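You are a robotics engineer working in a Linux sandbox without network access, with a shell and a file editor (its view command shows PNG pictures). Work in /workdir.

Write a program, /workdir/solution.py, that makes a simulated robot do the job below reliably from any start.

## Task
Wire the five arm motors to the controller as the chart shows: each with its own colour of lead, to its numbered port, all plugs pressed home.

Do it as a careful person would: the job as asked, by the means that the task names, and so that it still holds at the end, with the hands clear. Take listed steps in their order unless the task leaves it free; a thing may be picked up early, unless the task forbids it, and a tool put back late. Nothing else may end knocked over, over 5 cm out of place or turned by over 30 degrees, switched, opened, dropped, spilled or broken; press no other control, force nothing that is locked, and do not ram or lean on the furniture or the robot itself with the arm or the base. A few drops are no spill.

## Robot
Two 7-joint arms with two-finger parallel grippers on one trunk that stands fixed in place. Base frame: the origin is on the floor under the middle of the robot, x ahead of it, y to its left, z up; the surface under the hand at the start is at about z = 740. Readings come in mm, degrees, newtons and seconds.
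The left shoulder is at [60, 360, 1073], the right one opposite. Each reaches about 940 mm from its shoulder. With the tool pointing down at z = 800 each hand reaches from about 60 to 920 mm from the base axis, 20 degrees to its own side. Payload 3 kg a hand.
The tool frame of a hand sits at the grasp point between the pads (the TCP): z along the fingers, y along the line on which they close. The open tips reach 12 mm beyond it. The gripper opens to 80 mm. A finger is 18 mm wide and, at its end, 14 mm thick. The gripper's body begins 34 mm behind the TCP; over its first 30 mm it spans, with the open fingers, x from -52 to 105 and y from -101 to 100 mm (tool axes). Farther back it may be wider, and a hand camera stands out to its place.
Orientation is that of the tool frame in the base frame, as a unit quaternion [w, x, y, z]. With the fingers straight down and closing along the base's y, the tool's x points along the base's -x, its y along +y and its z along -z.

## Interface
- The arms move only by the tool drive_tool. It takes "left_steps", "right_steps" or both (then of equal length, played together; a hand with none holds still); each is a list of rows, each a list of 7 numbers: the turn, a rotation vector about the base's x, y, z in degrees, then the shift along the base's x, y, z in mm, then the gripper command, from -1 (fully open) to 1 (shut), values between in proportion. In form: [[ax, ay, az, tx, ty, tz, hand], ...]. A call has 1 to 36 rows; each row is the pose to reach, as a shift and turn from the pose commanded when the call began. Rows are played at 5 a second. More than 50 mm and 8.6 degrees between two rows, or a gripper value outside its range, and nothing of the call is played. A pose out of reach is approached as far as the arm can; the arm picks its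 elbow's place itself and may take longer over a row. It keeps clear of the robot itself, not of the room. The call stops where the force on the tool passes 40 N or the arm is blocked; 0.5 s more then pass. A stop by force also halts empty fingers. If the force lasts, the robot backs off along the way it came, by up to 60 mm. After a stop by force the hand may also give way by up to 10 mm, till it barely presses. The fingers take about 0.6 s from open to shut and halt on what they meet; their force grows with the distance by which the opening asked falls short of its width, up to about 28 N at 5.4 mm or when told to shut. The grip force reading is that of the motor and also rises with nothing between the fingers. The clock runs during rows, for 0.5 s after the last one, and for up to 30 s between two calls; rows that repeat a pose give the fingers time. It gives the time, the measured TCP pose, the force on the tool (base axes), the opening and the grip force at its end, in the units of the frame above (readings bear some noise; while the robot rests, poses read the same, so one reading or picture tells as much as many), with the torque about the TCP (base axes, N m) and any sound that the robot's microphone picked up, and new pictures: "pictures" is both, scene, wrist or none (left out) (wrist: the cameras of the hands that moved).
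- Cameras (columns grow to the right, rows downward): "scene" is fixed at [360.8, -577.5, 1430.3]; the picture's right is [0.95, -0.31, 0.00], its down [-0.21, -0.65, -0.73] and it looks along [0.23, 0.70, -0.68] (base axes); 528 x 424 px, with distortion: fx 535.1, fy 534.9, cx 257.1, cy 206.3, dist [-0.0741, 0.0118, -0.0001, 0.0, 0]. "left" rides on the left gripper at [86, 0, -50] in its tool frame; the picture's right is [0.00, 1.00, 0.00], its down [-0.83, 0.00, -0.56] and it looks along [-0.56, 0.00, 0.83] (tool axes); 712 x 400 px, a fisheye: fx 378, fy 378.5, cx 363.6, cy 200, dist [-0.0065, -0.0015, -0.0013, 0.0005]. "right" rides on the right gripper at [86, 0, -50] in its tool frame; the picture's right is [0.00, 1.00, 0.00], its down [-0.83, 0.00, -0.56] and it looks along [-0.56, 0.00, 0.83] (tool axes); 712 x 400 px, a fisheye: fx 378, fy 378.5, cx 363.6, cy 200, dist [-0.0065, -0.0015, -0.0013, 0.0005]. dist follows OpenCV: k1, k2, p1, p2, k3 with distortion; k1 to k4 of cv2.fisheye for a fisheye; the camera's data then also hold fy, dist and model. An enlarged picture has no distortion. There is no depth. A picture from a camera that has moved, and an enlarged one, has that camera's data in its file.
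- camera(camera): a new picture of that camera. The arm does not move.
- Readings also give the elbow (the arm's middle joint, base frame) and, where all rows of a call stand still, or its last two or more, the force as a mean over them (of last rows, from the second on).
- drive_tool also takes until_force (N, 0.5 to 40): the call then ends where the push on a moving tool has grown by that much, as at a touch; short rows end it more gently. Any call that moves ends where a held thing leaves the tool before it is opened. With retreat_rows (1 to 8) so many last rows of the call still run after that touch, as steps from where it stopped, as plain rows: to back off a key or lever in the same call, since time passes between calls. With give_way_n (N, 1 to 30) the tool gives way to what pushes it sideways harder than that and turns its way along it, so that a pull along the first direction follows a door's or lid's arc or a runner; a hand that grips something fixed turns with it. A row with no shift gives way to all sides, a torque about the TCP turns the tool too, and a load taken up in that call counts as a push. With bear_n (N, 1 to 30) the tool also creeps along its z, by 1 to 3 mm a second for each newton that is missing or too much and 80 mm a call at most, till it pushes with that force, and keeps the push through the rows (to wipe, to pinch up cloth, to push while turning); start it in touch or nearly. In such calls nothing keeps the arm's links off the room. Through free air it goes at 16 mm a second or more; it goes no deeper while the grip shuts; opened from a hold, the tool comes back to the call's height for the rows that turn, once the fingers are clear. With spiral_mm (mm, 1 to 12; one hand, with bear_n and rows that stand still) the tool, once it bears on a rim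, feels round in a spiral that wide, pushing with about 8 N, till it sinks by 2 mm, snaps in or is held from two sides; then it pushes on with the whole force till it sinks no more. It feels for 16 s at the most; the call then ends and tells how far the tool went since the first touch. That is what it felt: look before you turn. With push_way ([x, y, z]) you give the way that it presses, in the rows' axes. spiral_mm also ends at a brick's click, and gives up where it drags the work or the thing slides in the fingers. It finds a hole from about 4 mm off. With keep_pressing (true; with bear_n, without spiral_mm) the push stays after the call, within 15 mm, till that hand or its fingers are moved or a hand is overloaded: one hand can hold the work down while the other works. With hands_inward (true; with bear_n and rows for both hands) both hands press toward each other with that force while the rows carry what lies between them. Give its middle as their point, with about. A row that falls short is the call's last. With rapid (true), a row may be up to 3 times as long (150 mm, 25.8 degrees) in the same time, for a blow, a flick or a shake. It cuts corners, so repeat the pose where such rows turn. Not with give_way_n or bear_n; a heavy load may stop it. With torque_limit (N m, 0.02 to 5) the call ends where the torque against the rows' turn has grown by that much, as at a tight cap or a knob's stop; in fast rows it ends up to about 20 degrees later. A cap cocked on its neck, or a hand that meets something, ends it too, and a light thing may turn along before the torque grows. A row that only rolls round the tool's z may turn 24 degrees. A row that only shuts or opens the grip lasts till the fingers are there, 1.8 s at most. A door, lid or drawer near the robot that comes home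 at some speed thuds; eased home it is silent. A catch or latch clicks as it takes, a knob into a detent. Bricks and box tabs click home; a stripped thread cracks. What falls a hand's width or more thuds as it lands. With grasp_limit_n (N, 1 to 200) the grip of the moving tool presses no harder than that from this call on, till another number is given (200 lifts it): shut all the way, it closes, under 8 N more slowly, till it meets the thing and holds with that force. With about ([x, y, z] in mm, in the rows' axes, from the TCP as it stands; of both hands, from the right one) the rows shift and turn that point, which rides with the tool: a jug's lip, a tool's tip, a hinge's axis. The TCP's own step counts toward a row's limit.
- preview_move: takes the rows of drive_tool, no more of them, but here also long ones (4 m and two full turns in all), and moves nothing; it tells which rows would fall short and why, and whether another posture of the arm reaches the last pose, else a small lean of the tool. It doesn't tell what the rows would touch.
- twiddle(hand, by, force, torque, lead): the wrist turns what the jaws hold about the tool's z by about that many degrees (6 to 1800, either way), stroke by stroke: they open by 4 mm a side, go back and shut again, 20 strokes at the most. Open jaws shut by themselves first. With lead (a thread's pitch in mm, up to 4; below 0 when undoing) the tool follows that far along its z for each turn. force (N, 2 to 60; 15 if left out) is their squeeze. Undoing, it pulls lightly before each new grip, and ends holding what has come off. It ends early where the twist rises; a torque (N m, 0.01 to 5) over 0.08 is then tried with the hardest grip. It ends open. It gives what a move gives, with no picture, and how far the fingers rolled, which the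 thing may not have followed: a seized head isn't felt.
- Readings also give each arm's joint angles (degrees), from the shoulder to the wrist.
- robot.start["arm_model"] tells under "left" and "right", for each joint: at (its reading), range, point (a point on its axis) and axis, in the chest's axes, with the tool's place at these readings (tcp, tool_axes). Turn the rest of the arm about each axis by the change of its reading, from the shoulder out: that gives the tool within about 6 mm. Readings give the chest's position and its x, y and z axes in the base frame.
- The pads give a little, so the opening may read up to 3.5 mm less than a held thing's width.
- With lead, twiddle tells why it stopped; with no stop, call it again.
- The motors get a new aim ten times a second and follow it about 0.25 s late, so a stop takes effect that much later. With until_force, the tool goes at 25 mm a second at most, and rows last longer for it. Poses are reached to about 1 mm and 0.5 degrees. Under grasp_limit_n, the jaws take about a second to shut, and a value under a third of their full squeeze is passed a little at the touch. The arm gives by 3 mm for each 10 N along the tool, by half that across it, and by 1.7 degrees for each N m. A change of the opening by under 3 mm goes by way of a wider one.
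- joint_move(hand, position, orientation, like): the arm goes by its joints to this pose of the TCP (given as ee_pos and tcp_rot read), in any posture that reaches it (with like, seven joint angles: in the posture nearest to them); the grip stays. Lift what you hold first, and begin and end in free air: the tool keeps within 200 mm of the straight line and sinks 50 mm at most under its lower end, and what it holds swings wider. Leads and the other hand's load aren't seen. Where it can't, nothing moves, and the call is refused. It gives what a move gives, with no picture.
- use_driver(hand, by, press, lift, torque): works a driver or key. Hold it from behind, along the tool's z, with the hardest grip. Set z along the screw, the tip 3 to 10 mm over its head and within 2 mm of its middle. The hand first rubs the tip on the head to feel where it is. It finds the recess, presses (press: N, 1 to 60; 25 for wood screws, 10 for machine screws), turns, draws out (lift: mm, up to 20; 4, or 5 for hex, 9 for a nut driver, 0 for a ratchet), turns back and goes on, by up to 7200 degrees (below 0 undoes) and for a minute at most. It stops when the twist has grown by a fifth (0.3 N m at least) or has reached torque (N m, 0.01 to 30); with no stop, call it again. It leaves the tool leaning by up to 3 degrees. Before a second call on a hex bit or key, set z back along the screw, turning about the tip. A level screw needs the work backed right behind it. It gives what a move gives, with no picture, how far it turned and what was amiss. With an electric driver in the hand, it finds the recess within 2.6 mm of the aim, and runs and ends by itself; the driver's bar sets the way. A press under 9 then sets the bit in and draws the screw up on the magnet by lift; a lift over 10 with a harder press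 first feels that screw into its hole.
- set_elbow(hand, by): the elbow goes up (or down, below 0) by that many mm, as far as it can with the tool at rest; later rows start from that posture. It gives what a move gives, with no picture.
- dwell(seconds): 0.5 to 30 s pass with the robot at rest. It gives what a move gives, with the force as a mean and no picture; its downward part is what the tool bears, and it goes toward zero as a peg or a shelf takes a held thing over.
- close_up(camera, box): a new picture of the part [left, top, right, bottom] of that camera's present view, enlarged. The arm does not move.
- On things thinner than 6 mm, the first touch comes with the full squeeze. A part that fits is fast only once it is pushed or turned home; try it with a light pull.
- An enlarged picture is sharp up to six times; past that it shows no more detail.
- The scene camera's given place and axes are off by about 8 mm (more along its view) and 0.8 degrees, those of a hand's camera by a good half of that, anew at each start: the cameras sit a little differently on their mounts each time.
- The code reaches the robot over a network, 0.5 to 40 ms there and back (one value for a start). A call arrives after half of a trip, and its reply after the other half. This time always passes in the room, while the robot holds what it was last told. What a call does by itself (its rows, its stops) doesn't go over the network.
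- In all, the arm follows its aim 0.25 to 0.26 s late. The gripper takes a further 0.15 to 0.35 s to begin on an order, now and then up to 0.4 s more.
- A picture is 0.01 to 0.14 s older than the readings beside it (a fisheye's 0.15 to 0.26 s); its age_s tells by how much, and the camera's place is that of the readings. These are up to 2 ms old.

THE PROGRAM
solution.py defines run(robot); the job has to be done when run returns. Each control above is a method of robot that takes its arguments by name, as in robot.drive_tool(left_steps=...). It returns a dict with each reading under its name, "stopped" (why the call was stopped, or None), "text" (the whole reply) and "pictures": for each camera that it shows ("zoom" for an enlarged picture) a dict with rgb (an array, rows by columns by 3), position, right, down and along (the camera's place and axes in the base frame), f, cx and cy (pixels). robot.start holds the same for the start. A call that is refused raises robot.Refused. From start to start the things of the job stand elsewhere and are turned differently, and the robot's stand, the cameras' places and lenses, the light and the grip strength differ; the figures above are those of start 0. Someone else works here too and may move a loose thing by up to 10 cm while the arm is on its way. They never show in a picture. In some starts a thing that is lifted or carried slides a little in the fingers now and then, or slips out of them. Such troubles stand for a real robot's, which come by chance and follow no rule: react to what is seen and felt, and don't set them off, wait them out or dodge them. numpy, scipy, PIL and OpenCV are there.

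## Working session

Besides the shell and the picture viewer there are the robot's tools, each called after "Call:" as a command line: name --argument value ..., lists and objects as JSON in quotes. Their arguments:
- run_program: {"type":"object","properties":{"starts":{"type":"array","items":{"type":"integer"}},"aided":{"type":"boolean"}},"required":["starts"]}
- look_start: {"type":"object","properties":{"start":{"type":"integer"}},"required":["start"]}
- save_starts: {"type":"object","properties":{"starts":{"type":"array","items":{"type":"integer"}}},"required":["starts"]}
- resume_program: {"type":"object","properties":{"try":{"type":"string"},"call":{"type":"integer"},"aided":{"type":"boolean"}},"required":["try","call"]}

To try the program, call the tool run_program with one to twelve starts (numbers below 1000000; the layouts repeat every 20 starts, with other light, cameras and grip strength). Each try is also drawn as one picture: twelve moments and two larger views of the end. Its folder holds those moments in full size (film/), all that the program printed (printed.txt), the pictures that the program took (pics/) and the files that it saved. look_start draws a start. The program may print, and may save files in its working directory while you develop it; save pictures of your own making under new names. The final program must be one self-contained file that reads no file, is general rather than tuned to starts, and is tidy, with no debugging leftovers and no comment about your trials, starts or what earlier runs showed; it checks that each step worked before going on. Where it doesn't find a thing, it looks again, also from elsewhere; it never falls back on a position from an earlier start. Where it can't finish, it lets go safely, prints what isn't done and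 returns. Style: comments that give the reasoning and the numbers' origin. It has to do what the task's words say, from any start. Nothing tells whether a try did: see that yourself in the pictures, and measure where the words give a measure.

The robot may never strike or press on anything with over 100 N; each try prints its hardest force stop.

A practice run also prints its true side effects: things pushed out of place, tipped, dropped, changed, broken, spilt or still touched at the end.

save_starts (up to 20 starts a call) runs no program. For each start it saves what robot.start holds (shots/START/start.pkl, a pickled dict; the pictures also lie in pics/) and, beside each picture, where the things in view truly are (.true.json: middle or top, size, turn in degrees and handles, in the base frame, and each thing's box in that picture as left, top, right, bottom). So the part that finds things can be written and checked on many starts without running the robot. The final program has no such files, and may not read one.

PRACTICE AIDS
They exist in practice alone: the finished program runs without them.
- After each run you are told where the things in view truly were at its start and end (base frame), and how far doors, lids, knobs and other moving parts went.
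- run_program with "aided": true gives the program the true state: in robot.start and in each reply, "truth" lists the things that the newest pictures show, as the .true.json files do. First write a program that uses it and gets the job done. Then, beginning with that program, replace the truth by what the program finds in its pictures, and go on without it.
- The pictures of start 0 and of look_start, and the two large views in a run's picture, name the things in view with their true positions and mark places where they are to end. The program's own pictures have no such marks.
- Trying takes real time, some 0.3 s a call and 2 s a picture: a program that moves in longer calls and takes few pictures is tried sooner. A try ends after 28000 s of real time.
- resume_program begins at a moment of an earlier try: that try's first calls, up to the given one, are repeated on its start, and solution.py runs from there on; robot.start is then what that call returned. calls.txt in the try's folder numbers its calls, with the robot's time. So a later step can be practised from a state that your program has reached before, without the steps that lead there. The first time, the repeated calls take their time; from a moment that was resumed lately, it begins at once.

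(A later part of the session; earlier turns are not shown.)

```bash
cd /workdir && wc -l src/*.py && cat src/a_base.py
```

```text
  386 src/a_base.py
  263 src/b_plugs.py
  184 src/c_arms.py
  597 src/d_job.py
 1430 total
"""Wire five arm motors to their controller, as the chart on the table shows.

A lead lies flat, but its plugs go into the sockets from above, so both plugs need a new grip.
For each lead the arm that will reach its port is the "port hand", the other the "motor hand":

1. The port hand lifts the lead by one plug, so that the other plug hangs nose down.
2. The motor hand takes the hanging plug from the side and offers its rear to the port hand,
   which lets the first plug go and grips this one from behind.
3. The motor hand takes the plug that now hangs, slanting, so that it can set it from the front.
4. The port hand presses its plug into the port, then the motor hand its plug into the motor.

The next step always follows from what the hands are felt to hold, so a slip only sets the
sequence back. A plug counts as home when its catch is heard, and all are looked at in the end.

Lengths are in mm, angles in degrees. The sizes of the board, the chart, the plugs and the
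hanging cable are measured ones; their places come from the hands' cameras.
"""
import itertools

import cv2
import numpy as np
from scipy.ndimage import uniform_filter1d
from scipy.optimize import least_squares, linear_sum_assignment
from scipy.signal import fftconvolve
from scipy.spatial.transform import Rotation

HANDS = ('left', 'right')
SIDE = {'left': 1, 'right': -1}
OTHER = {'left': 'right', 'right': 'left'}
UP = np.array([0.0, 0.0, 1.0])
COLOURS = ('red', 'yellow', 'green', 'blue', 'white')
MOTORS = ('WAIST', 'SHOULDER', 'ELBOW', 'WRIST', 'GRIPPER')
PORTS = ('1', '2', '3', '4', '5')

# Board frame: origin in the rim of the middle motor's socket, x toward the controller, z up.
# Motors and ports both count from the left, 62 apart; the rims are 50 above the table.
SOCKETS = {name: np.array([x, 62.0 * (2 - row), 0.0])
           for x, names in ((0, MOTORS), (109, PORTS)) for row, name in enumerate(names)}
BOARD_HEIGHT = 50
TABLE_Z = 740

# Plug frame: origin in the body's front face, z along the nose, y across the 17 mm width.
BODY, NOSE = 24.0, 7.7


class Trouble(Exception):
    """A step did not work; the job goes on from whatever the hands still hold."""


# ---------------------------------------------------------------------------------- geometry

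def unit(v):
    return v / (np.linalg.norm(v, axis=-1, keepdims=True) + 1e-12)


def turn(vector):
    """The matrix of a rotation vector."""
    return Rotation.from_rotvec(vector, degrees=True).as_matrix()


def rotvec(R):
    return Rotation.from_matrix(R).as_rotvec(degrees=True)


def heading(angle):
    return np.array([np.cos(np.radians(angle)), np.sin(np.radians(angle)), 0.0])


def azimuth(v):
    return np.degrees(np.arctan2(v[1], v[0]))


def elevation(v):
    return np.degrees(np.arctan2(v[2], np.hypot(v[0], v[1])))


def wrap(angle, period=360):
    return (angle + period / 2) % period - period / 2


def aim(angle, pitch):
    """Tool axes for fingers that point toward an azimuth and down by pitch, the camera below."""
    ahead, t = heading(angle), np.radians(pitch)
    x, z = -UP * np.cos(t) - ahead * np.sin(t), ahead * np.cos(t) - UP * np.sin(t)
    return np.column_stack([x, np.cross(z, x), z])


def inward(hand):
    """The azimuth from a hand's side toward the other."""
    return -90 * SIDE[hand]


def grid(*axes):
    return np.stack(np.meshgrid(*axes, indexing='ij'), -1).astype(float)


class Pose:
    """A frame's origin p and axes R; calling it carries points out of that frame."""

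    def __init__(self, p, R=np.eye(3)):
        self.p, self.R = np.array(p, float), R

    def __call__(self, points):
        return self.p + np.asarray(points) @ self.R.T

    def __matmul__(self, other):
        return Pose(self(other.p), self.R @ other.R)

    def __add__(self, shift):
        return Pose(self.p + shift, self.R)

    def inverse(self):
        return Pose(-self.p @ self.R, self.R.T)

    def back(self, distance):
        """Drawn back along its own z."""
        return self + -distance * self.R[:, 2]


def depth_in(points, low, high):
    """How far points lie inside a box; below zero outside it."""
    return np.minimum(points - low, np.subtract(high, points)).min(-1)


# ---------------------------------------------------------------------------------- pictures

class View:
    """A picture with its camera. seat: the mount's error (shift, turn) in the camera's axes."""

    def __init__(self, picture, seat=np.zeros(6)):
        self.picture, self.rgb = picture, picture['rgb']
        axes = np.array([picture[k] for k in ('right', 'down', 'along')], float).T
        self.position = picture['position'] + axes @ seat[:3]
        self.axes = axes @ turn(seat[3:])
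        self.focal = np.array([picture['f'], picture.get('fy', picture['f'])])
        self.centre = np.array([picture['cx'], picture['cy']])

    def project(self, points):
        X = (points - self.position) @ self.axes
        r = np.hypot(X[..., 0], X[..., 1]) + 1e-9
        k = self.picture.get('dist', (0, 0))
        if self.picture.get('model') == 'fisheye':
            t = np.arctan2(r, X[..., 2])
            spread = t * np.polyval([k[3], k[2], k[1], k[0], 1], t * t)
        else:
            t = r / np.maximum(X[..., 2], 1e-3)
            spread = t * np.polyval([k[1], k[0], 1], np.minimum(t * t, 1))
        return self.centre + self.focal * X[..., :2] * (spread / r)[..., None]

    def ray(self, pixel):
        """The line of sight through a pixel of an enlarged (undistorted) picture."""
        return self.axes @ unit(np.r_[(pixel - self.centre) / self.focal, 1.0])

    def scale(self, point):
        """Pixels for each mm at that point."""
        return self.focal[0] / np.linalg.norm(point - self.position)

    def sample(self, image, points):
        """The image's values where the points appear; NaN outside it."""
        uv = self.project(points).astype(np.float32)
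        values = cv2.remap(image.astype(np.float32, copy=False), uv.reshape(-1, *uv.shape[-2:]),
                           None, cv2.INTER_LINEAR, borderValue=(np.nan,) * 4)
        return values.reshape(uv.shape[:-1] + image.shape[2:])


def tint(rgb, colour):
    """How much each pixel has a lead's colour, 0 to 1. Ratios keep shade from mattering."""
    r, g, b = np.moveaxis(rgb.astype(np.float32), -1, 0)
    total = r + g + b + 30
    # The second number is the excess that the lead's plastic shows. The other terms keep out
    # orange, bare wood and the mat's bluish green. White is what has no other colour.
    excess, full = {'red': (r - np.maximum(g, b) - 2 * np.abs(g - b), 0.3),
                    'yellow': (np.minimum(r, g) - b - 0.5 * np.abs(r - g) - 0.06 * total, 0.2),
                    'green': (g - np.maximum(r, b) - 0.7 * np.maximum(b - r, 0), 0.17),
                    'blue': (b - np.maximum(r, g) - 0.03 * total, 0.16),
                    'white': (total, 4)}[colour]
    return np.clip(excess / total / full, 0, 1)


def correlate(image, pattern):
    return fftconvolve(image, pattern[::-1, ::-1].conj(), 'valid').real


def blobs(mask, least_width):
    """Areas and centres (column, row) of the mask's parts that are at least that many px wide."""
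    disc = cv2.getStructuringElement(cv2.MORPH_ELLIPSE, (int(least_width) | 1,) * 2)
    solid = cv2.morphologyEx(mask.astype(np.uint8), cv2.MORPH_OPEN, disc)
    _, _, stats, centres = cv2.connectedComponentsWithStats(solid)
    return zip(stats[1:, cv2.CC_STAT_AREA], centres[1:])


# --------------------------------------------------------------------------- board and chart

# Lowest and highest corners in the board's frame.
MOTOR_ROW = ([-24, -145, -50], [18, 145, 0])
CONTROLLER = ([79, -148, -50], [133, 148, 0])


def search(points, rate, middle, span, steps):
    """The best rated upright pose for a pattern of points, and its rating.

    middle and span are x, y and yaw, steps the first grid's; finer grids follow round the best.
    """
    best, span, steps = (np.array(v, float) for v in (middle, span, steps))
    for _ in range(3):
        tried = best + grid(*map(np.arange, -span, span + 1e-6, steps)).reshape(-1, 3)
        turned = points @ turn(tried[:, 2:] * UP).transpose(0, 2, 1)
        score = np.nan_to_num(rate(turned + (tried * [1, 1, 0])[:, None]), nan=-1)
        best, span, steps = tried[score.argmax()], 2 * steps, steps / 3
    return Pose(best * [1, 1, 0], turn(best[2] * UP)), score.max()


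def find_board(views):
    """The board's pose to about 15 mm: two rows whose tops are dark in every view."""
    rows = 62 * np.arange(-2, 3)
    # Pairs of points inside and outside an edge, off the print: both rears and both ends.
    edges = [(grid([7], rows), grid([28], rows)), (grid([118], rows), grid([146], rows))]
    edges += [(grid([-4, 6, 104, 113, 122], [134 * end]), grid([-4, 6, 104, 113, 122], [160 * end]))
              for end in (-1, 1)]
    points = np.c_[np.concatenate([side.reshape(5, 2) for edge in edges for side in edge]),
                   np.full(40, TABLE_Z + BOARD_HEIGHT)]
    images = []
    for view in views:
        _, g, b = np.moveaxis(view.rgb + 10.0, -1, 0)
        # The mat is nearly as dark as the motors, so its green counts as light too.
        light = np.log(np.clip(g, 55, 120)) + 2 * np.clip(1 - b / g, 0.05, 0.25)
        images.append(cv2.GaussianBlur(light, (0, 0), 4))

    def rate(world):
        light = np.fmax.reduce([view.sample(image, world) for view, image in zip(views, images)])
        contrast = np.diff(light.reshape(-1, 4, 2, 5), axis=2)[:, :, 0]
        return contrast.mean((1, 2)) - 0.5 * contrast.std((1, 2))

    # The search covers all of the table that both arms reach.
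    place, score = search(points, rate, [600, 0, 0], [204, 300, 30], [12, 12, 6])
    if score < 0.2:  # a contrast of a fifth
        raise Trouble('the board is not in sight')
    return place + (TABLE_Z + BOARD_HEIGHT) * UP


def find_socket(view, place, radius, sizes=(1,)):
    """The middle of a socket's bright rim (9.1 x 14.3, 0.85 wide) near a pose, or None."""
    pitch = 0.25
    n = int(radius / pitch)
    # The picture is laid flat on the rims' plane and correlated with a drawn rim of each size.
    plane = grid(np.arange(-26 - n, 27 + n), np.arange(-37 - n, 38 + n), [0])[:, :, 0] * pitch
    flat = view.sample(view.rgb[..., 0], place(plane))
    if np.isnan(flat).mean() > 0.6:
        return None
    flat, scores = np.nan_to_num(flat).astype(float), []
    for size in sizes:
        outside = (np.abs(plane[n:-n, n:-n, :2]) / size - [4.55, 7.15]).max(-1)
        band = 1.0 * ((outside > -1) & (outside < 1.5))
        rim = np.clip(1.4 - np.abs(outside + 0.425) / 0.5, 0, 1)
        rim = band * (rim - np.average(rim, weights=band))
        spread = correlate(flat ** 2 + 1, band) - correlate(flat, band) ** 2 / band.sum()
        scores.append(correlate(flat, rim) / np.sqrt(spread * (rim ** 2).sum()))
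    score = max(scores, key=np.max)
    i, j = np.unravel_index(score.argmax(), score.shape)
    if score[i, j] < 0.65 or not (0 < i < 2 * n and 0 < j < 2 * n):
        return None
    # A parabola through the peak gives the fraction of a step.
    peak = [(c - a) / (2 * (2 * b - a - c) + 1e-9)
            for a, b, c in (score[i - 1:i + 2, j], score[i, j - 1:j + 2])]
    return place([(i + peak[0] - n) * pitch, (j + peak[1] - n) * pitch, 0])


def calibrate(board, pictures):
    """The board's exact pose and both cameras' seats, from (hand, picture) pairs of the board.

    A seat error turns with the hand and the board does not, which tells the two apart.
    """
    def unpack(x):
        return (Pose(board.p + x[:3], turn(x[3] * UP) @ board.R),
                {'left': x[4:10], 'right': x[10:16]}, x[16:].reshape(-1, 3))

    def misses(x):
        # Each term is scaled by its error: a rim is found to about 0.12, a picture's pose and the
        # table's height are good to about 0.4, and a camera's seat to 8 mm and 0.6 degrees.
        place, seats, wobble = unpack(x)
        terms = [wobble.ravel() / 0.4, [x[2] / 0.4], x[4:16] / np.tile([8, 8, 8, 0.6, 0.6, 0.6], 2)]
        for (hand, picture), shift, rims in zip(pictures, wobble, sightings):
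            view = View(picture, seats[hand])
            off = view.project(place(rims[:, :3]) + shift) - rims[:, 3:]
            terms.append(off.ravel() / view.scale(place.p) / 0.12)
        return np.concatenate(terms)

    x = np.zeros(16 + 3 * len(pictures))
    # At first a camera may sit 12 mm too high or low, which changes a rim's size by 6 %.
    for radius, sizes in ((26, (0.95, 1, 1.05)), (4, (1,))):
        place, seats, _ = unpack(x)
        sightings = []
        for hand, picture in pictures:
            view = View(picture, seats[hand])
            rims = [(socket, find_socket(view, place @ Pose(socket), radius, sizes))
                    for socket in SOCKETS.values()]
            sightings.append(np.reshape([[*socket, *view.project(rim)] for socket, rim in rims
                                         if rim is not None], (-1, 5)))
        if min(sum(len(rims) for (owner, _), rims in zip(pictures, sightings) if owner == hand)
               for hand in HANDS) < 8:
            raise Trouble('too few sockets are seen')
        for loss in ('soft_l1', 'cauchy'):
            x = least_squares(misses, x, loss=loss, f_scale=2, max_nfev=25).x
    return unpack(x)[:2]


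# The chart is an A3 sheet that leans back by 28. Chart frame: origin under the middle of the
# sheet, x to the rear, y to the reader's left. ROWS are measured up the sheet.
SLOPE = np.array([np.sin(np.radians(28)), 0, np.cos(np.radians(28))])
ROWS = 209 - 44.5 * np.arange(5)


def on_sheet(right, up):
    """A grid of points on the sheet, in the chart's frame."""
    across, along = np.meshgrid(right, up)
    return along[..., None] * SLOPE - across[..., None] * np.array([0, 1, 0])


def find_chart(views, board):
    """The chart's pose, by its column of colour bars and of digits on even paper."""
    ink = on_sheet([-50, -30, -10, 80, 100, 121, 165], ROWS).reshape(-1, 3)
    paper = np.concatenate([on_sheet([-203, -64, 137, 195], ROWS).reshape(-1, 3),
                            on_sheet([-45, 35, 115], ROWS - 18).reshape(-1, 3),
                            on_sheet([-45, 115], ROWS + 18).reshape(-1, 3)])
    images = [cv2.GaussianBlur(np.log(view.rgb.min(-1) + 15.0), (0, 0), 1.5) for view in views]

    def rate(world):
        light = np.array([view.sample(image, world) for view, image in zip(views, images)])
        dark, even = np.split(np.nan_to_num(light, nan=4.0), [len(ink)], -1)
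        return (even.mean(-1) - dark.mean(-1) - 0.5 * even.std(-1)).mean(0)

    table = (board.p[2] - BOARD_HEIGHT) * UP
    place, score = search(np.concatenate([ink, paper]) + table, rate,
                          [*board([270, 0, 0])[:2], 0], [140, 276, 30], [10, 12, 6])
    if score < 0.3:
        raise Trouble('the chart is not in sight')
    return place + table


def glyphs(ink, shape):
    """The ink's bounding box at a standard size, ready to be correlated."""
    rows, columns = np.flatnonzero(ink.sum(1) > 1), np.flatnonzero(ink.sum(0) > 1)
    if min(len(rows), len(columns)) < 3:
        return np.zeros(shape[0] * shape[1])
    box = ink[rows[0]:rows[-1] + 1, columns[0]:columns[-1] + 1].astype(np.float32)
    box = cv2.GaussianBlur(cv2.resize(box, shape, interpolation=cv2.INTER_AREA), (0, 0), 1.2)
    return unit(box.ravel() - box.mean())


def likeness(cell, words, shape):
    """How well the print in a cell of the chart matches each of the words."""
    grey = np.nan_to_num(cell.mean(-1))
    seen = glyphs(grey < np.percentile(grey, [5, 90]).mean(), shape)
    # The chart's letters have no serifs, but its 1 has a foot.
    drawn = [cv2.putText(np.zeros((80, 400), np.uint8), word, (10, 62),
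                         cv2.FONT_HERSHEY_COMPLEX if word == '1' else cv2.FONT_HERSHEY_SIMPLEX,
                         2, 1, 7) for word in words]
    return [seen @ glyphs(ink, shape) for ink in drawn]


def read_chart(views, chart):
    """[(motor, colour, port)]. Each value is used once, which settles doubtful ones."""
    scores = np.zeros((3, 5, 5))
    for view, (row, up) in itertools.product(views, enumerate(ROWS)):
        def cell(left, right, half):
            sheet = on_sheet(np.arange(left, right, 0.5), up - np.arange(-half, half, 0.5))
            return view.sample(view.rgb, chart(sheet))
        bar = np.nan_to_num(cell(85, 120, 6))  # beside the colour's name
        scores[0, row] += likeness(cell(-202, -63, 16), MOTORS, (80, 14))
        scores[1, row] += [tint(bar, colour).mean() for colour in COLOURS]
        scores[2, row] += likeness(cell(142, 190, 19), PORTS, (14, 20))
    picks = [linear_sum_assignment(score, maximize=True)[1] for score in scores]
    # Swapping any two rows' values must make the reading clearly worse.
    for score, pick in zip(scores / len(views), picks):
        chosen = score[:, pick]
        loss = chosen.diagonal() + chosen.diagonal()[:, None] - chosen - chosen.T
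        if loss[~np.eye(5, dtype=bool)].min() < 0.1:
            raise Trouble('the chart cannot be read')
    return [(MOTORS[m], COLOURS[c], PORTS[p]) for m, c, p in zip(*picks)]


def chart_depth(points, chart):
    """How far points lie inside the chart's stand (420 wide, 193 deep, 265 high)."""
    local = chart.inverse()(points)
    behind = local[..., 0] * SLOPE[2] - local[..., 2] * SLOPE[0]
    return np.minimum(behind, depth_in(local, [0, -210, -50], [193, 210, 265]))
```

```bash
cd /workdir && cat src/b_plugs.py
```

```text
# ------------------------------------------------------------------------------------- plugs

# Body, nose and the cable's black boot as rounded boxes: middle, half sizes, radius of the edges.
PARTS = (([0, 0, -BODY / 2], [6.35, 8.65, BODY / 2 + 0.15], 2.2),
         ([0, 0, NOSE / 2 - 2], [3.3, 5.6, NOSE / 2 + 2.1], 1.0),
         ([0, 0, -BODY - 3.5], [3.15, 3.15, 6.5], 3.15))
MIDDLE = [0, 0, -BODY / 2]


def swung(plug, R):
    """A plug turned about its body's middle, in its own axes."""
    return plug @ Pose(MIDDLE, R).back(-BODY / 2)


def plug_edges():
    """Places along all edges: the rounding's axis, its direction, both faces, radius, part."""
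    rows = []
    for part, (middle, half, radius) in enumerate(PARTS):
        for a, b, c in ((0, 1, 2), (1, 2, 0), (2, 0, 1)):
            length = half[a] - radius - 0.5
            for sb, sc, t in itertools.product((-1, 1), (-1, 1), np.linspace(-1, 1, int(half[a]))):
                along, one, two = np.eye(3)[[a, b, c]] * [[1], [sb], [sc]]
                core = (middle + along * t * length
                        + one * (half[b] - radius) + two * (half[c] - radius))
                if length > 0 and (part != 1 or core[2] > 0.5):  # the nose's root is in the body
                    rows.append((core, along, one, two, radius, part))
    return [np.array(column) for column in zip(*rows)]


EDGES = plug_edges()


def plug_outline(eyes):
    """Edge points, their normals across the line of sight and their weights, for each eye."""
    core, along, one, two, radius, part = EDGES
    sight = core - eyes[:, None]
    faces = ((sight * one).sum(-1) < 0).astype(int) + ((sight * two).sum(-1) < 0)
    normal = unit(np.cross(along, sight))
    normal *= np.sign((normal * (one + two)).sum(-1) + 1e-9)[..., None]
    points = core + radius[:, None] * np.where((faces == 1)[..., None], normal, unit(one + two))
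    # An edge with one face in view is an outline; with two it is a crease, which shows less.
    weight = ((faces == 1) + 0.3 * (faces == 2) * (part < 2)) * np.linalg.norm(
        np.cross(along, unit(sight)), axis=-1)
    # A point is hidden where its line of sight passes through another part.
    for k, (middle, half, _) in enumerate(PARTS):
        ends = [(np.add(middle, np.multiply(half, end)) - points) / (eyes[:, None] - points + 1e-9)
                for end in (-1, 1)]
        weight *= (part == k) | (np.minimum(*ends).max(-1).clip(0) > np.maximum(*ends).min(-1))
    return points, normal, weight


def nearest_edges(view, image, points, across):
    """How far along `across` (-1 to 1) an edge lies from each point, and how clear it is."""
    steps = np.linspace(-1, 1, 14)
    between = (steps[1:] + steps[:-1]) / 2
    profile = view.sample(image, points[:, :, None] + across[:, :, None] * steps[:, None])
    jump = np.nan_to_num(np.linalg.norm(np.diff(profile, axis=2), axis=-1))
    faint = 0.02 + 4 * np.percentile(jump, 25)  # less than this is shading or grain
    jump = np.maximum(jump - np.median(jump, axis=-1, keepdims=True), 0)
    best = (np.sqrt(jump) * np.exp(-between ** 2)).argmax(-1).clip(1, len(between) - 2)
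    a, b, c = (np.take_along_axis(jump, best[..., None] + k, -1)[..., 0] for k in (-1, 0, 1))
    offset = between[best] + (steps[1] - steps[0]) * (c - a) / (a + b + c + 1e-6)
    return offset, 1 - 1 / (1 + ((a + b + c) / faint) ** 2)


def fit_plug(view, colour, seeds, slack, shows=None):
    """(score, pose) of the plug that fits best; the score is its outline's share on clear edges.

    Each seed is drawn to ever nearer edges. slack: how far it is expected to be off, along and
    about the plug's axes. shows: tells which points are not covered by fingers or a socket.
    """
    p0, R0 = np.array([seed.p for seed in seeds]), np.array([seed.R for seed in seeds])
    p, R = p0, R0
    image = np.dstack([1.8 * np.log(view.rgb + np.float32(100)), 0.7 * tint(view.rgb, colour)])
    stiff = np.diag(1 / np.r_[slack[:3], np.radians(slack[3:])] ** 2)
    for reach, rounds, kept in ((4.5, 2, 40), (3, 2, 20), (2, 2, 10), (1.4, 2, 6), (1, 2, 6),
                                (0.7, 3, 1)):
        reach = max(reach, 3.5 / view.scale(p[0]))  # an edge is some 3 px wide
        blurred = cv2.GaussianBlur(image, (0, 0), max(0.5, 0.08 * reach * view.scale(p[0])))
        for _ in range(rounds):
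            points, normal, weight = plug_outline(np.einsum('sji,sj->si', R, view.position - p))
            world = p[:, None] + points @ R.transpose(0, 2, 1)
            if shows:
                weight *= shows(world)
            offset, clear = nearest_edges(view, blurred, world,
                                          reach * normal @ R.transpose(0, 2, 1))
            miss = offset = reach * offset
            J = np.concatenate([normal, np.cross(points, normal)], -1)
            drift = np.c_[np.einsum('sji,sj->si', R, p - p0),
                          np.radians(rotvec(R0.transpose(0, 2, 1) @ R))]
            # Least squares that trust stray edges less and less.
            for width in (0.6, 0.3, 0.2):
                trust = weight * clear / (1 + (miss / (width * reach)) ** 2) ** 2
                JW = J.transpose(0, 2, 1) * trust[:, None] / (0.7 * reach) ** 2
                move = np.linalg.solve(JW @ J + stiff,
                                       JW @ offset[..., None] - stiff @ drift[..., None])[..., 0]
                miss = offset - np.einsum('ski,si->sk', J, move)
            p, R = p + np.einsum('sij,sj->si', R, move[:, :3]), R @ turn(np.degrees(move[:, 3:]))
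        score = (weight * clear * np.exp(-(miss / (0.3 * reach)) ** 2)).sum(1) / (weight.sum(1) + 1)
        p, R, p0, R0 = (array[np.argsort(-score)[:kept]] for array in (p, R, p0, R0))
    return score.max(), Pose(p[0], R[0])


def body_colour(view, plug):
    """The mean colour of a plug's body."""
    return view.sample(view.rgb, plug(grid([-2, 2], [-3, 0, 3], [-16, -12, -8]))).mean((0, 1, 2))


def is_colour(rgb, colour):
    return max(COLOURS, key=lambda other: tint(rgb, other)) == colour


def edge_field(view, colour, shrink):
    """Two shrunk maps: the directions of edges, and how likely a plug's middle is there."""
    image = cv2.GaussianBlur(np.log(view.rgb + np.float32(20)), (0, 0), 1.2)
    # As a squared complex number a gradient keeps its direction and loses its sign.
    field = ((cv2.Scharr(image, -1, 1, 0) + 1j * cv2.Scharr(image, -1, 0, 1)) ** 2).sum(2)
    field /= abs(field) + 12 * np.median(abs(field)) + 0.01
    field = cv2.resize(np.dstack([field.real, field.imag, abs(field), tint(view.rgb, colour)]),
                       None, None, shrink, shrink, cv2.INTER_AREA)
    # A body is plain, unlike a poster, or has more of its colour than the thin cable can show.
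    likely = np.maximum(1 - cv2.medianBlur(np.uint8(255 * field[..., 2]), 11) / 255,
                        2 * cv2.blur(field[..., 3], (11, 11)) - 0.5)
    field = cv2.GaussianBlur(field[..., :2], (0, 0), 0.9) @ np.complex64([1, 1j])
    # Without this cap the cable, which is all edge, would outshine the plug.
    return field / (abs(field) + 0.15), likely


def hanging_seeds(view, colour, guess, spread):
    """Rough poses for a plug that hangs somewhere in the view, about as the guess does.

    White plugs hardly differ from a wall, but their edges are sharp. So outlines of many
    attitudes and sizes are slid over the directions of the picture's edges.
    """
    middle = guess(MIDDLE)
    centre, sight = view.project(middle), middle - view.position
    level = unit(np.cross(sight, UP))
    shrink = 0.8 / view.scale(middle)  # to 1.25 mm a pixel, so that a plug fits in 51 x 51
    field, likely = edge_field(view, colour, shrink)
    field, likely = np.pad(field, 20), likely[5:-5, 5:-5]  # middles keep 5 px from the border
    poses, matches = [], []
    for far, yaw, sway, nod in itertools.product(
            1.13 ** np.arange(-1 - spread, 2 + spread), (0, 45, 90, 135),
            12 * np.arange(-1 - 2 * spread, 2 + 2 * spread),
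            20 * np.arange(-0.5 - spread, 1 + spread)):
        R = turn(sway * np.cross(level, UP) + nod * level) @ turn(yaw * UP) @ guess.R
        pose = Pose(view.position + far * sight, R).back(-BODY / 2)
        points, normal, weight = (part[0] for part in plug_outline(pose.inverse()([view.position])))
        at = view.project(pose(points))
        across = unit(view.project(pose(points + 0.1 * normal)) - at) @ [1, 1j]
        pattern = np.zeros((51, 51), np.complex64)
        column, row = np.rint((at - centre) * shrink + 25).astype(int).clip(0, 50).T
        weight = weight * (2 - EDGES[1][:, 2])  # crosswise edges tell it from cable and wood grain
        np.add.at(pattern, (row, column), across ** 2 * weight / np.sqrt(weight.sum()))
        poses.append(pose)
        matches.append(correlate(field, pattern))
    pixels, seeds = grid(*map(np.arange, likely.shape)), []
    off = np.linalg.norm(pixels + 5 - centre[::-1] * shrink, axis=-1)
    matches = matches * np.float32(likely * np.exp(-(off / 110) ** 2))  # nearer is likelier
    # A lamp or a finger may match best, so the seeds are shared out among several places.
    for share in (40, 20, 15, 10, 10):
        peak = pixels.reshape(-1, 2)[matches.max(0).argmax()]
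        near = np.linalg.norm(pixels - peak, axis=-1) < 18
        for k in np.argsort(-matches[:, near].max(1))[:share]:
            ray = view.ray((pixels[near][matches[k, near].argmax(), ::-1] + 5.5) / shrink)
            swing = turn(np.degrees(np.cross(unit(sight), ray)))
            seeds.append(Pose(view.position, swing) @ (poses[k] + -view.position))
        matches[:, near] = 0
    return seeds


def hanging_plug(view, colour, guess):
    """(score, pose) of a plug that hangs free near the guess."""
    def fit(seeds, turn_slack):
        score, plug = fit_plug(view, colour, seeds, [12, 12, 12, 15, 15, turn_slack])
        return score * (1 if is_colour(body_colour(view, plug), colour) else 0.7), plug

    fits = []
    for spread in (1, 2):
        fits.append(fit(hanging_seeds(view, colour, guess, spread), 25))
        # A plug turned the other way has much the same outline, so all turns get a second chance.
        first = fits[-1][1]
        fits.append(fit([first @ Pose([0, 0, 0], turn(yaw * UP)) + far * (first.p - view.position)
                         for yaw in range(0, 180, 15) for far in (-0.05, 0, 0.05)], 15))
        # Nothing covers a hanging plug, so about two thirds of its outline should show.
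        if max(score for score, _ in fits) >= 0.62:
            break
    return max(fits, key=lambda fit: fit[0])


def held_plug(view, colour, tool, last, slack, shifts=(0,), tilts=(0,)):
    """(score, pose) of a plug between the pads; it can only have slid or turned in their plane."""
    def shows(points):
        # A finger spoils an edge where the line of sight runs through it or along its pad.
        ways = np.multiply.outer(np.arange(5, 40, 3), unit(view.position - points))
        sight = tool.inverse()(points + ways)
        sight[..., 1] = abs(sight[..., 1])
        return ((depth_in(sight, [-11, 7, -99], [11, 25, 13]).max(0) < 0)
                & np.isfinite(view.sample(view.rgb[..., 0], points)))

    seeds = [tool @ swung(last + [x, 0, z], turn([0, tilt, 0]))
             for x, z, tilt in itertools.product(shifts, shifts, tilts)]
    return fit_plug(view, colour, seeds, slack, shows)


def propped_plug(view, colour, flat):
    """(score, pose) of a plug that its cable holds up or rolls; from near, size tells height."""
    sight = unit(view.position - flat.p)
    seeds = [swung(flat, turn([0, tilt, 0]) @ turn(roll * UP)) + nearer * sight
             for tilt, roll, nearer in itertools.product((-30, 0, 30), (-45, 0, 45, 90), (0, 12, 24))]
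    score, plug = fit_plug(view, colour, seeds, [8, 8, 8, 20, 20, 25])
    # With more freedom any fit scores about 0.1 better, so it has to lean by 15 as well.
    return (score - 0.1) * (abs(elevation(plug.R[:, 0])) < 75), plug


def lying_plugs(view, colour, surface, dropped):
    """[(score, pose)] of that colour's plugs whose middles lie on a 1 mm grid of points.

    Laid on that surface, a body's blob is centred whatever the viewpoint. White is brighter than
    mat and wood in its weakest channel, at a level that depends on the exposure.
    """
    if colour == 'white':
        flat, levels = view.sample(view.rgb.min(-1), surface), (55, 72, 94, 122, 158, 205)
    else:
        flat, levels = view.sample(tint(view.rgb, colour), surface), (0.3, 0.55)
    middles, found = [np.divide(flat.shape, 2)], []  # the grid is laid round the likeliest place
    for level in levels:
        # The cable is under 9 wide; a body covers 400 mm2 from above and more from a slant.
        for area, (j, i) in blobs(flat > level, 9):
            if 200 < area < 1300 and all(np.hypot(i - k, j - m) > 4 for k, m in middles):
                middles.append((i, j))
    for i, j in np.array(middles, int):
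        if np.isnan(flat[i, j]):
            continue
        seeds = [Pose(surface[i, j], aim(angle, 0)).back(back - BODY / 2)
                 for angle in range(0, 360, 20) for back in (-2, 3, 8)]
        score, plug = fit_plug(view, colour, seeds, [0.5, 8, 8, 20, 2, 2])
        if dropped and np.linalg.norm(view.position - plug.p) < 200:
            score, plug = max((score, plug), propped_plug(view, colour, plug), key=lambda f: f[0])
        body = body_colour(view, plug @ Pose([-3, 0, 0]))
        boot = view.sample(view.rgb, plug(grid([-2], [-1.5, 0, 1.5], [-27, -29, -31])))
        darker = np.log((body.max() + 10) / (boot.max(-1).min() + 10))
        # Wood grain or the mat's lines can feign half an outline, but no colour and no black boot.
        score += 0.3 * tint(body, colour) + 0.25 * min(darker, 1.5)
        if score > 0.8 and is_colour(body, colour):
            found.append((score, plug))
    return found


def is_home(view, colour, home):
    """Whether that colour's plug sits in a socket; None where cables hide it too much to tell."""
    if find_socket(view, home, 4) is not None:
        return False
    # A plug that is not latched stands 6 proud. Cables can feign a quarter of an outline, and it
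    # takes more to overrule a snap that was heard than to confirm it.
    score, plug = fit_plug(view, colour, [home.back(proud) for proud in (0, 3.5, 7)],
                           [1, 1, 4, 2, 2, 2], lambda points: points[..., 2] > home.p[2] + 0.5)
    proud = plug.p[2] - home.p[2]
    if is_colour(body_colour(view, plug), colour) and score > (0.3 if proud < 3.5 else 0.42):
        return bool(proud < 3.5)
    return None
```

```bash
cd /workdir && cat src/c_arms.py
```

```text
# -------------------------------------------------------------------------------------- arms

def reach_left(hand, pose):
    """How far the arm is from being stretched out at a pose; the lengths are the arm model's."""
    way = pose.back(207).p - [60, 360 * SIDE[hand], 1073]
    along = way @ pose.R[:, 2]
    # The last joint lets the hand point from 209 inward to 119 outward of the arm's direction;
    # 10 of that are kept for a hand that leans.
    swing = wrap((azimuth(pose.R[:, 1]) - 90 - azimuth(way)) * SIDE[hand] + 45)
    return min(719 - np.hypot(along, np.linalg.norm(way - along * pose.R[:, 2]) - 88),
               3 * (154 - abs(swing)))


def hand_points(opening):
    """Points on the fingers, and on body, camera and wrist, in the tool's frame."""
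    faces = np.outer([-1, 1], opening / 2 + np.array([0, 14])).ravel()
    fingers = grid([-9, 0, 9], faces, [12, 6, 0, -10])
    bulk = [grid(np.linspace(-32, 32, 7), np.linspace(-100, 100, 15), [-34]),
            grid([-32, 32], [-100, 100], [-100]), grid([-52], [-35, 0, 35], [-53, -89]),
            grid([83, 111], [-14, 14], [-56, -84]), grid([-50, 0, 50], [-50, 0, 50], [-140, -200])]
    return fingers.reshape(-1, 3), np.concatenate([part.reshape(-1, 3) for part in bulk])


def plan_paths(corners, step, rest, gentle):
    """{hand: [pose for each row]} through corners, each {hand: pose}; the first is the start.

    Yaw is interpolated within the wrist's range and never the short way across its stop.
    A gentle path is averaged over five rows, one swing of a hanging lead, which calms it.
    """
    def state(hand, pose):
        yaw, roll, pitch = Rotation.from_matrix(pose.R @ aim(0, 0).T).as_euler('ZXY', degrees=True)
        return np.r_[pose.p, wrap(yaw + 70 * SIDE[hand]), roll, pitch]

    def pose_of(hand, values):
        R = Rotation.from_euler('ZXY', values[3:] - [70 * SIDE[hand], 0, 0], degrees=True)
        return Pose(values[:3], R.as_matrix() @ aim(0, 0))

    hands = list(corners[0])
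    states = np.array([[state(hand, corner[hand]) for hand in hands] for corner in corners])
    change = np.diff(states, axis=0)
    # A row may be 50 mm and 8.6 degrees long; the first and last two are eased.
    times = np.r_[0, np.maximum(np.linalg.norm(change[..., :3], axis=-1) / step,
                                np.linalg.norm(change[..., 3:], axis=-1) / 7).max(1).cumsum()]
    speeds = np.r_[0.25, 0.6, np.ones(int(times[-1])), 0.6, 0.25] if times[-1] > 1 else np.ones(1)
    ticks = times[-1] * np.r_[0, speeds.cumsum() / speeds.sum(), np.ones(rest)]
    states = np.apply_along_axis(lambda column: np.interp(ticks, times, column), 0, states)
    if gentle:
        states = uniform_filter1d(states, 5, axis=0, mode='nearest', origin=2)
    return {hand: [pose_of(hand, row) for row in states[:, k]] for k, hand in enumerate(hands)}


def rows_for(start, poses):
    return [[*rotvec(pose.R @ start.R.T), *(pose.p - start.p)] for pose in poses]


class Arms:
    """Moves, grips, pictures and sounds of both arms."""

    def __init__(self, robot):
        self.robot, self.reading = robot, robot.start
        self.opening = dict.fromkeys(HANDS, 80)
        self.shut = set()  # hands that grip
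        self.sounds = []  # of catches: 'snap' as one takes, 'pop' as it lets go
        self.seats = dict.fromkeys(HANDS, np.zeros(6))
        self.first = {hand: (self.pose(hand), robot.start['pictures'][hand]) for hand in HANDS}
        self.asked = {hand: self.pose(hand).p for hand in HANDS}

    def pose(self, hand):
        w, *xyz = self.reading[hand + '_tcp_rot']
        return Pose(self.reading[hand + '_ee_pos'], Rotation.from_quat([*xyz, w]).as_matrix())

    def width(self, hand):
        return self.reading[hand + '_gripper_width']

    def force(self, hand):
        return self.reading[hand + '_ft_force']

    def miss(self, hand, goal):
        """Distance and angle from a hand to a pose."""
        pose = self.pose(hand)
        return np.linalg.norm(goal.p - pose.p), np.linalg.norm(rotvec(goal.R @ pose.R.T))

    def drive(self, rows, **options):
        """Play each hand's rows (turn and shift); returns why the call was stopped, or None."""
        steps = {hand + '_steps': [[*map(float, row), 1 - self.opening[hand] / 40] for row in own]
                 for hand, own in rows.items()}
        gripping = [hand for hand in self.shut if self.width(hand) > 10]  # a body is 13 thick
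        self.reading = self.robot.drive_tool(**steps, **options)
        for line in self.reading['text'].splitlines():
            if line.startswith('heard'):
                self.sounds += [sound for sound in ('snap', 'pop') if sound in line]
        stop = self.reading['stopped']
        for hand in rows:
            self.asked[hand] = (self.pose(hand).p if stop or 'bear_n' in options
                                else self.asked[hand] + rows[hand][-1][3:])
        if any(self.width(hand) < 10 for hand in gripping):
            raise Trouble('a plug slipped from the fingers')
        return stop

    def go(self, *legs, step=45, rest=1, gentle=False, **options):
        """Move through legs, each {hand: pose}, by step mm a row; True if a touch ended it.

        The joints stick within a millimetre or two of their aim, at random, so the start is
        taken half way between where the hand was sent and where it is.
        """
        hands = [hand for hand in HANDS if any(hand in leg for leg in legs)]
        for hand in hands:
            self.asked[hand] = (self.asked[hand] + self.pose(hand).p) / 2
        corners = [{hand: Pose(self.asked[hand], self.pose(hand).R) for hand in hands}]
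        for leg in legs:
            corners.append({**corners[-1], **leg})
        paths = plan_paths(corners, step, rest, gentle)
        for k in range(0, len(paths[hands[0]]) - 1, 36):
            rows = {hand: rows_for(path[k], path[k + 1:k + 37]) for hand, path in paths.items()}
            stop = self.drive(rows, **options)
            if stop and 'as much as was asked' in stop:  # the stop by until_force
                return True
            if stop:
                self.retrace(paths)
                raise Trouble(stop)
        if not options and any(self.miss(hand, corners[-1][hand])[0] > 12 for hand in hands):
            raise Trouble('an arm fell short')
        return False

    def retrace(self, paths):
        """Go three rows back: the way the arms came is the only one that is known to be free."""
        k = np.sum([[sum(self.miss(hand, pose)) for pose in paths[hand]] for hand in paths], 0)
        self.drive({hand: rows_for(self.pose(hand), path[k.argmin()::-1][:4])
                    for hand, path in paths.items()})

    def settle(self, hand, goal, within):
        """Correct the pose until it reads right, but never against a touch (noise is under 2 N)."""
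        for _ in range(6):
            shift, angle = self.miss(hand, goal)
            if (shift < within and angle < within + 0.3) or np.linalg.norm(self.force(hand)) > 3:
                break
            self.go({hand: goal}, step=15, rest=0)

    def creep(self, hand, goal):
        """The last stretch of a way. A touch just short of the goal will do, an earlier one not."""
        if not self.go({hand: goal}, step=5, rest=0, until_force=7):
            self.settle(hand, goal, 1.3)
        elif self.miss(hand, goal)[0] > 5:
            raise Trouble('the hand touched something')

    def jaws(self, hand, opening):
        """Set the opening (0 grips) and return the width that the fingers come to."""
        self.opening[hand] = opening
        self.shut.discard(hand)
        self.drive({hand: np.zeros((1, 6))})
        if not opening:
            self.shut.add(hand)
        return self.width(hand)

    def untwist(self):
        """Left to itself an arm winds round: its elbow toward a wall, its wrist over to a stop.

        While it unwinds the hand strays by up to 110, so it has to be that high over the board.
        """
        for hand in HANDS:
            joints = self.reading[hand + '_joint angles']
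            # The first and third joints turn about nearly the same axis, so their sum is kept.
            like = [joints[0] + joints[2] - 15, joints[1], 15, *joints[3:]]
            if abs(joints[4]) > 120 and joints[5] < 0:
                like[4:] = wrap(joints[4] + 180), -joints[5], wrap(joints[6] + 225) - 45
            if np.abs(np.subtract(like, joints)).max() > 25 and self.pose(hand).p[2] > 900:
                self.reading = self.robot.joint_move(
                    hand=hand, position=self.reading[hand + '_ee_pos'],
                    orientation=self.reading[hand + '_tcp_rot'], like=like)

    def look(self, hand):
        return View(self.robot.camera(camera=hand)['pictures'][hand], self.seats[hand])

    def zoom(self, hand, point, radius):
        """An enlarged view round a point. The camera rides on the hand, so any picture aims it."""
        tool, picture = self.first[hand]
        view, point = View(picture, self.seats[hand]), (tool @ self.pose(hand).inverse())(point)
        size = np.array(view.rgb.shape[1::-1])
        half = min(radius * view.scale(point), size[1] / 2)
        centre = view.project(point).clip(half, size - half)
        box = [int(edge) for edge in (*centre - half, *centre + half)]
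        return View(self.robot.close_up(camera=hand, box=box)['pictures']['zoom'], self.seats[hand])
```

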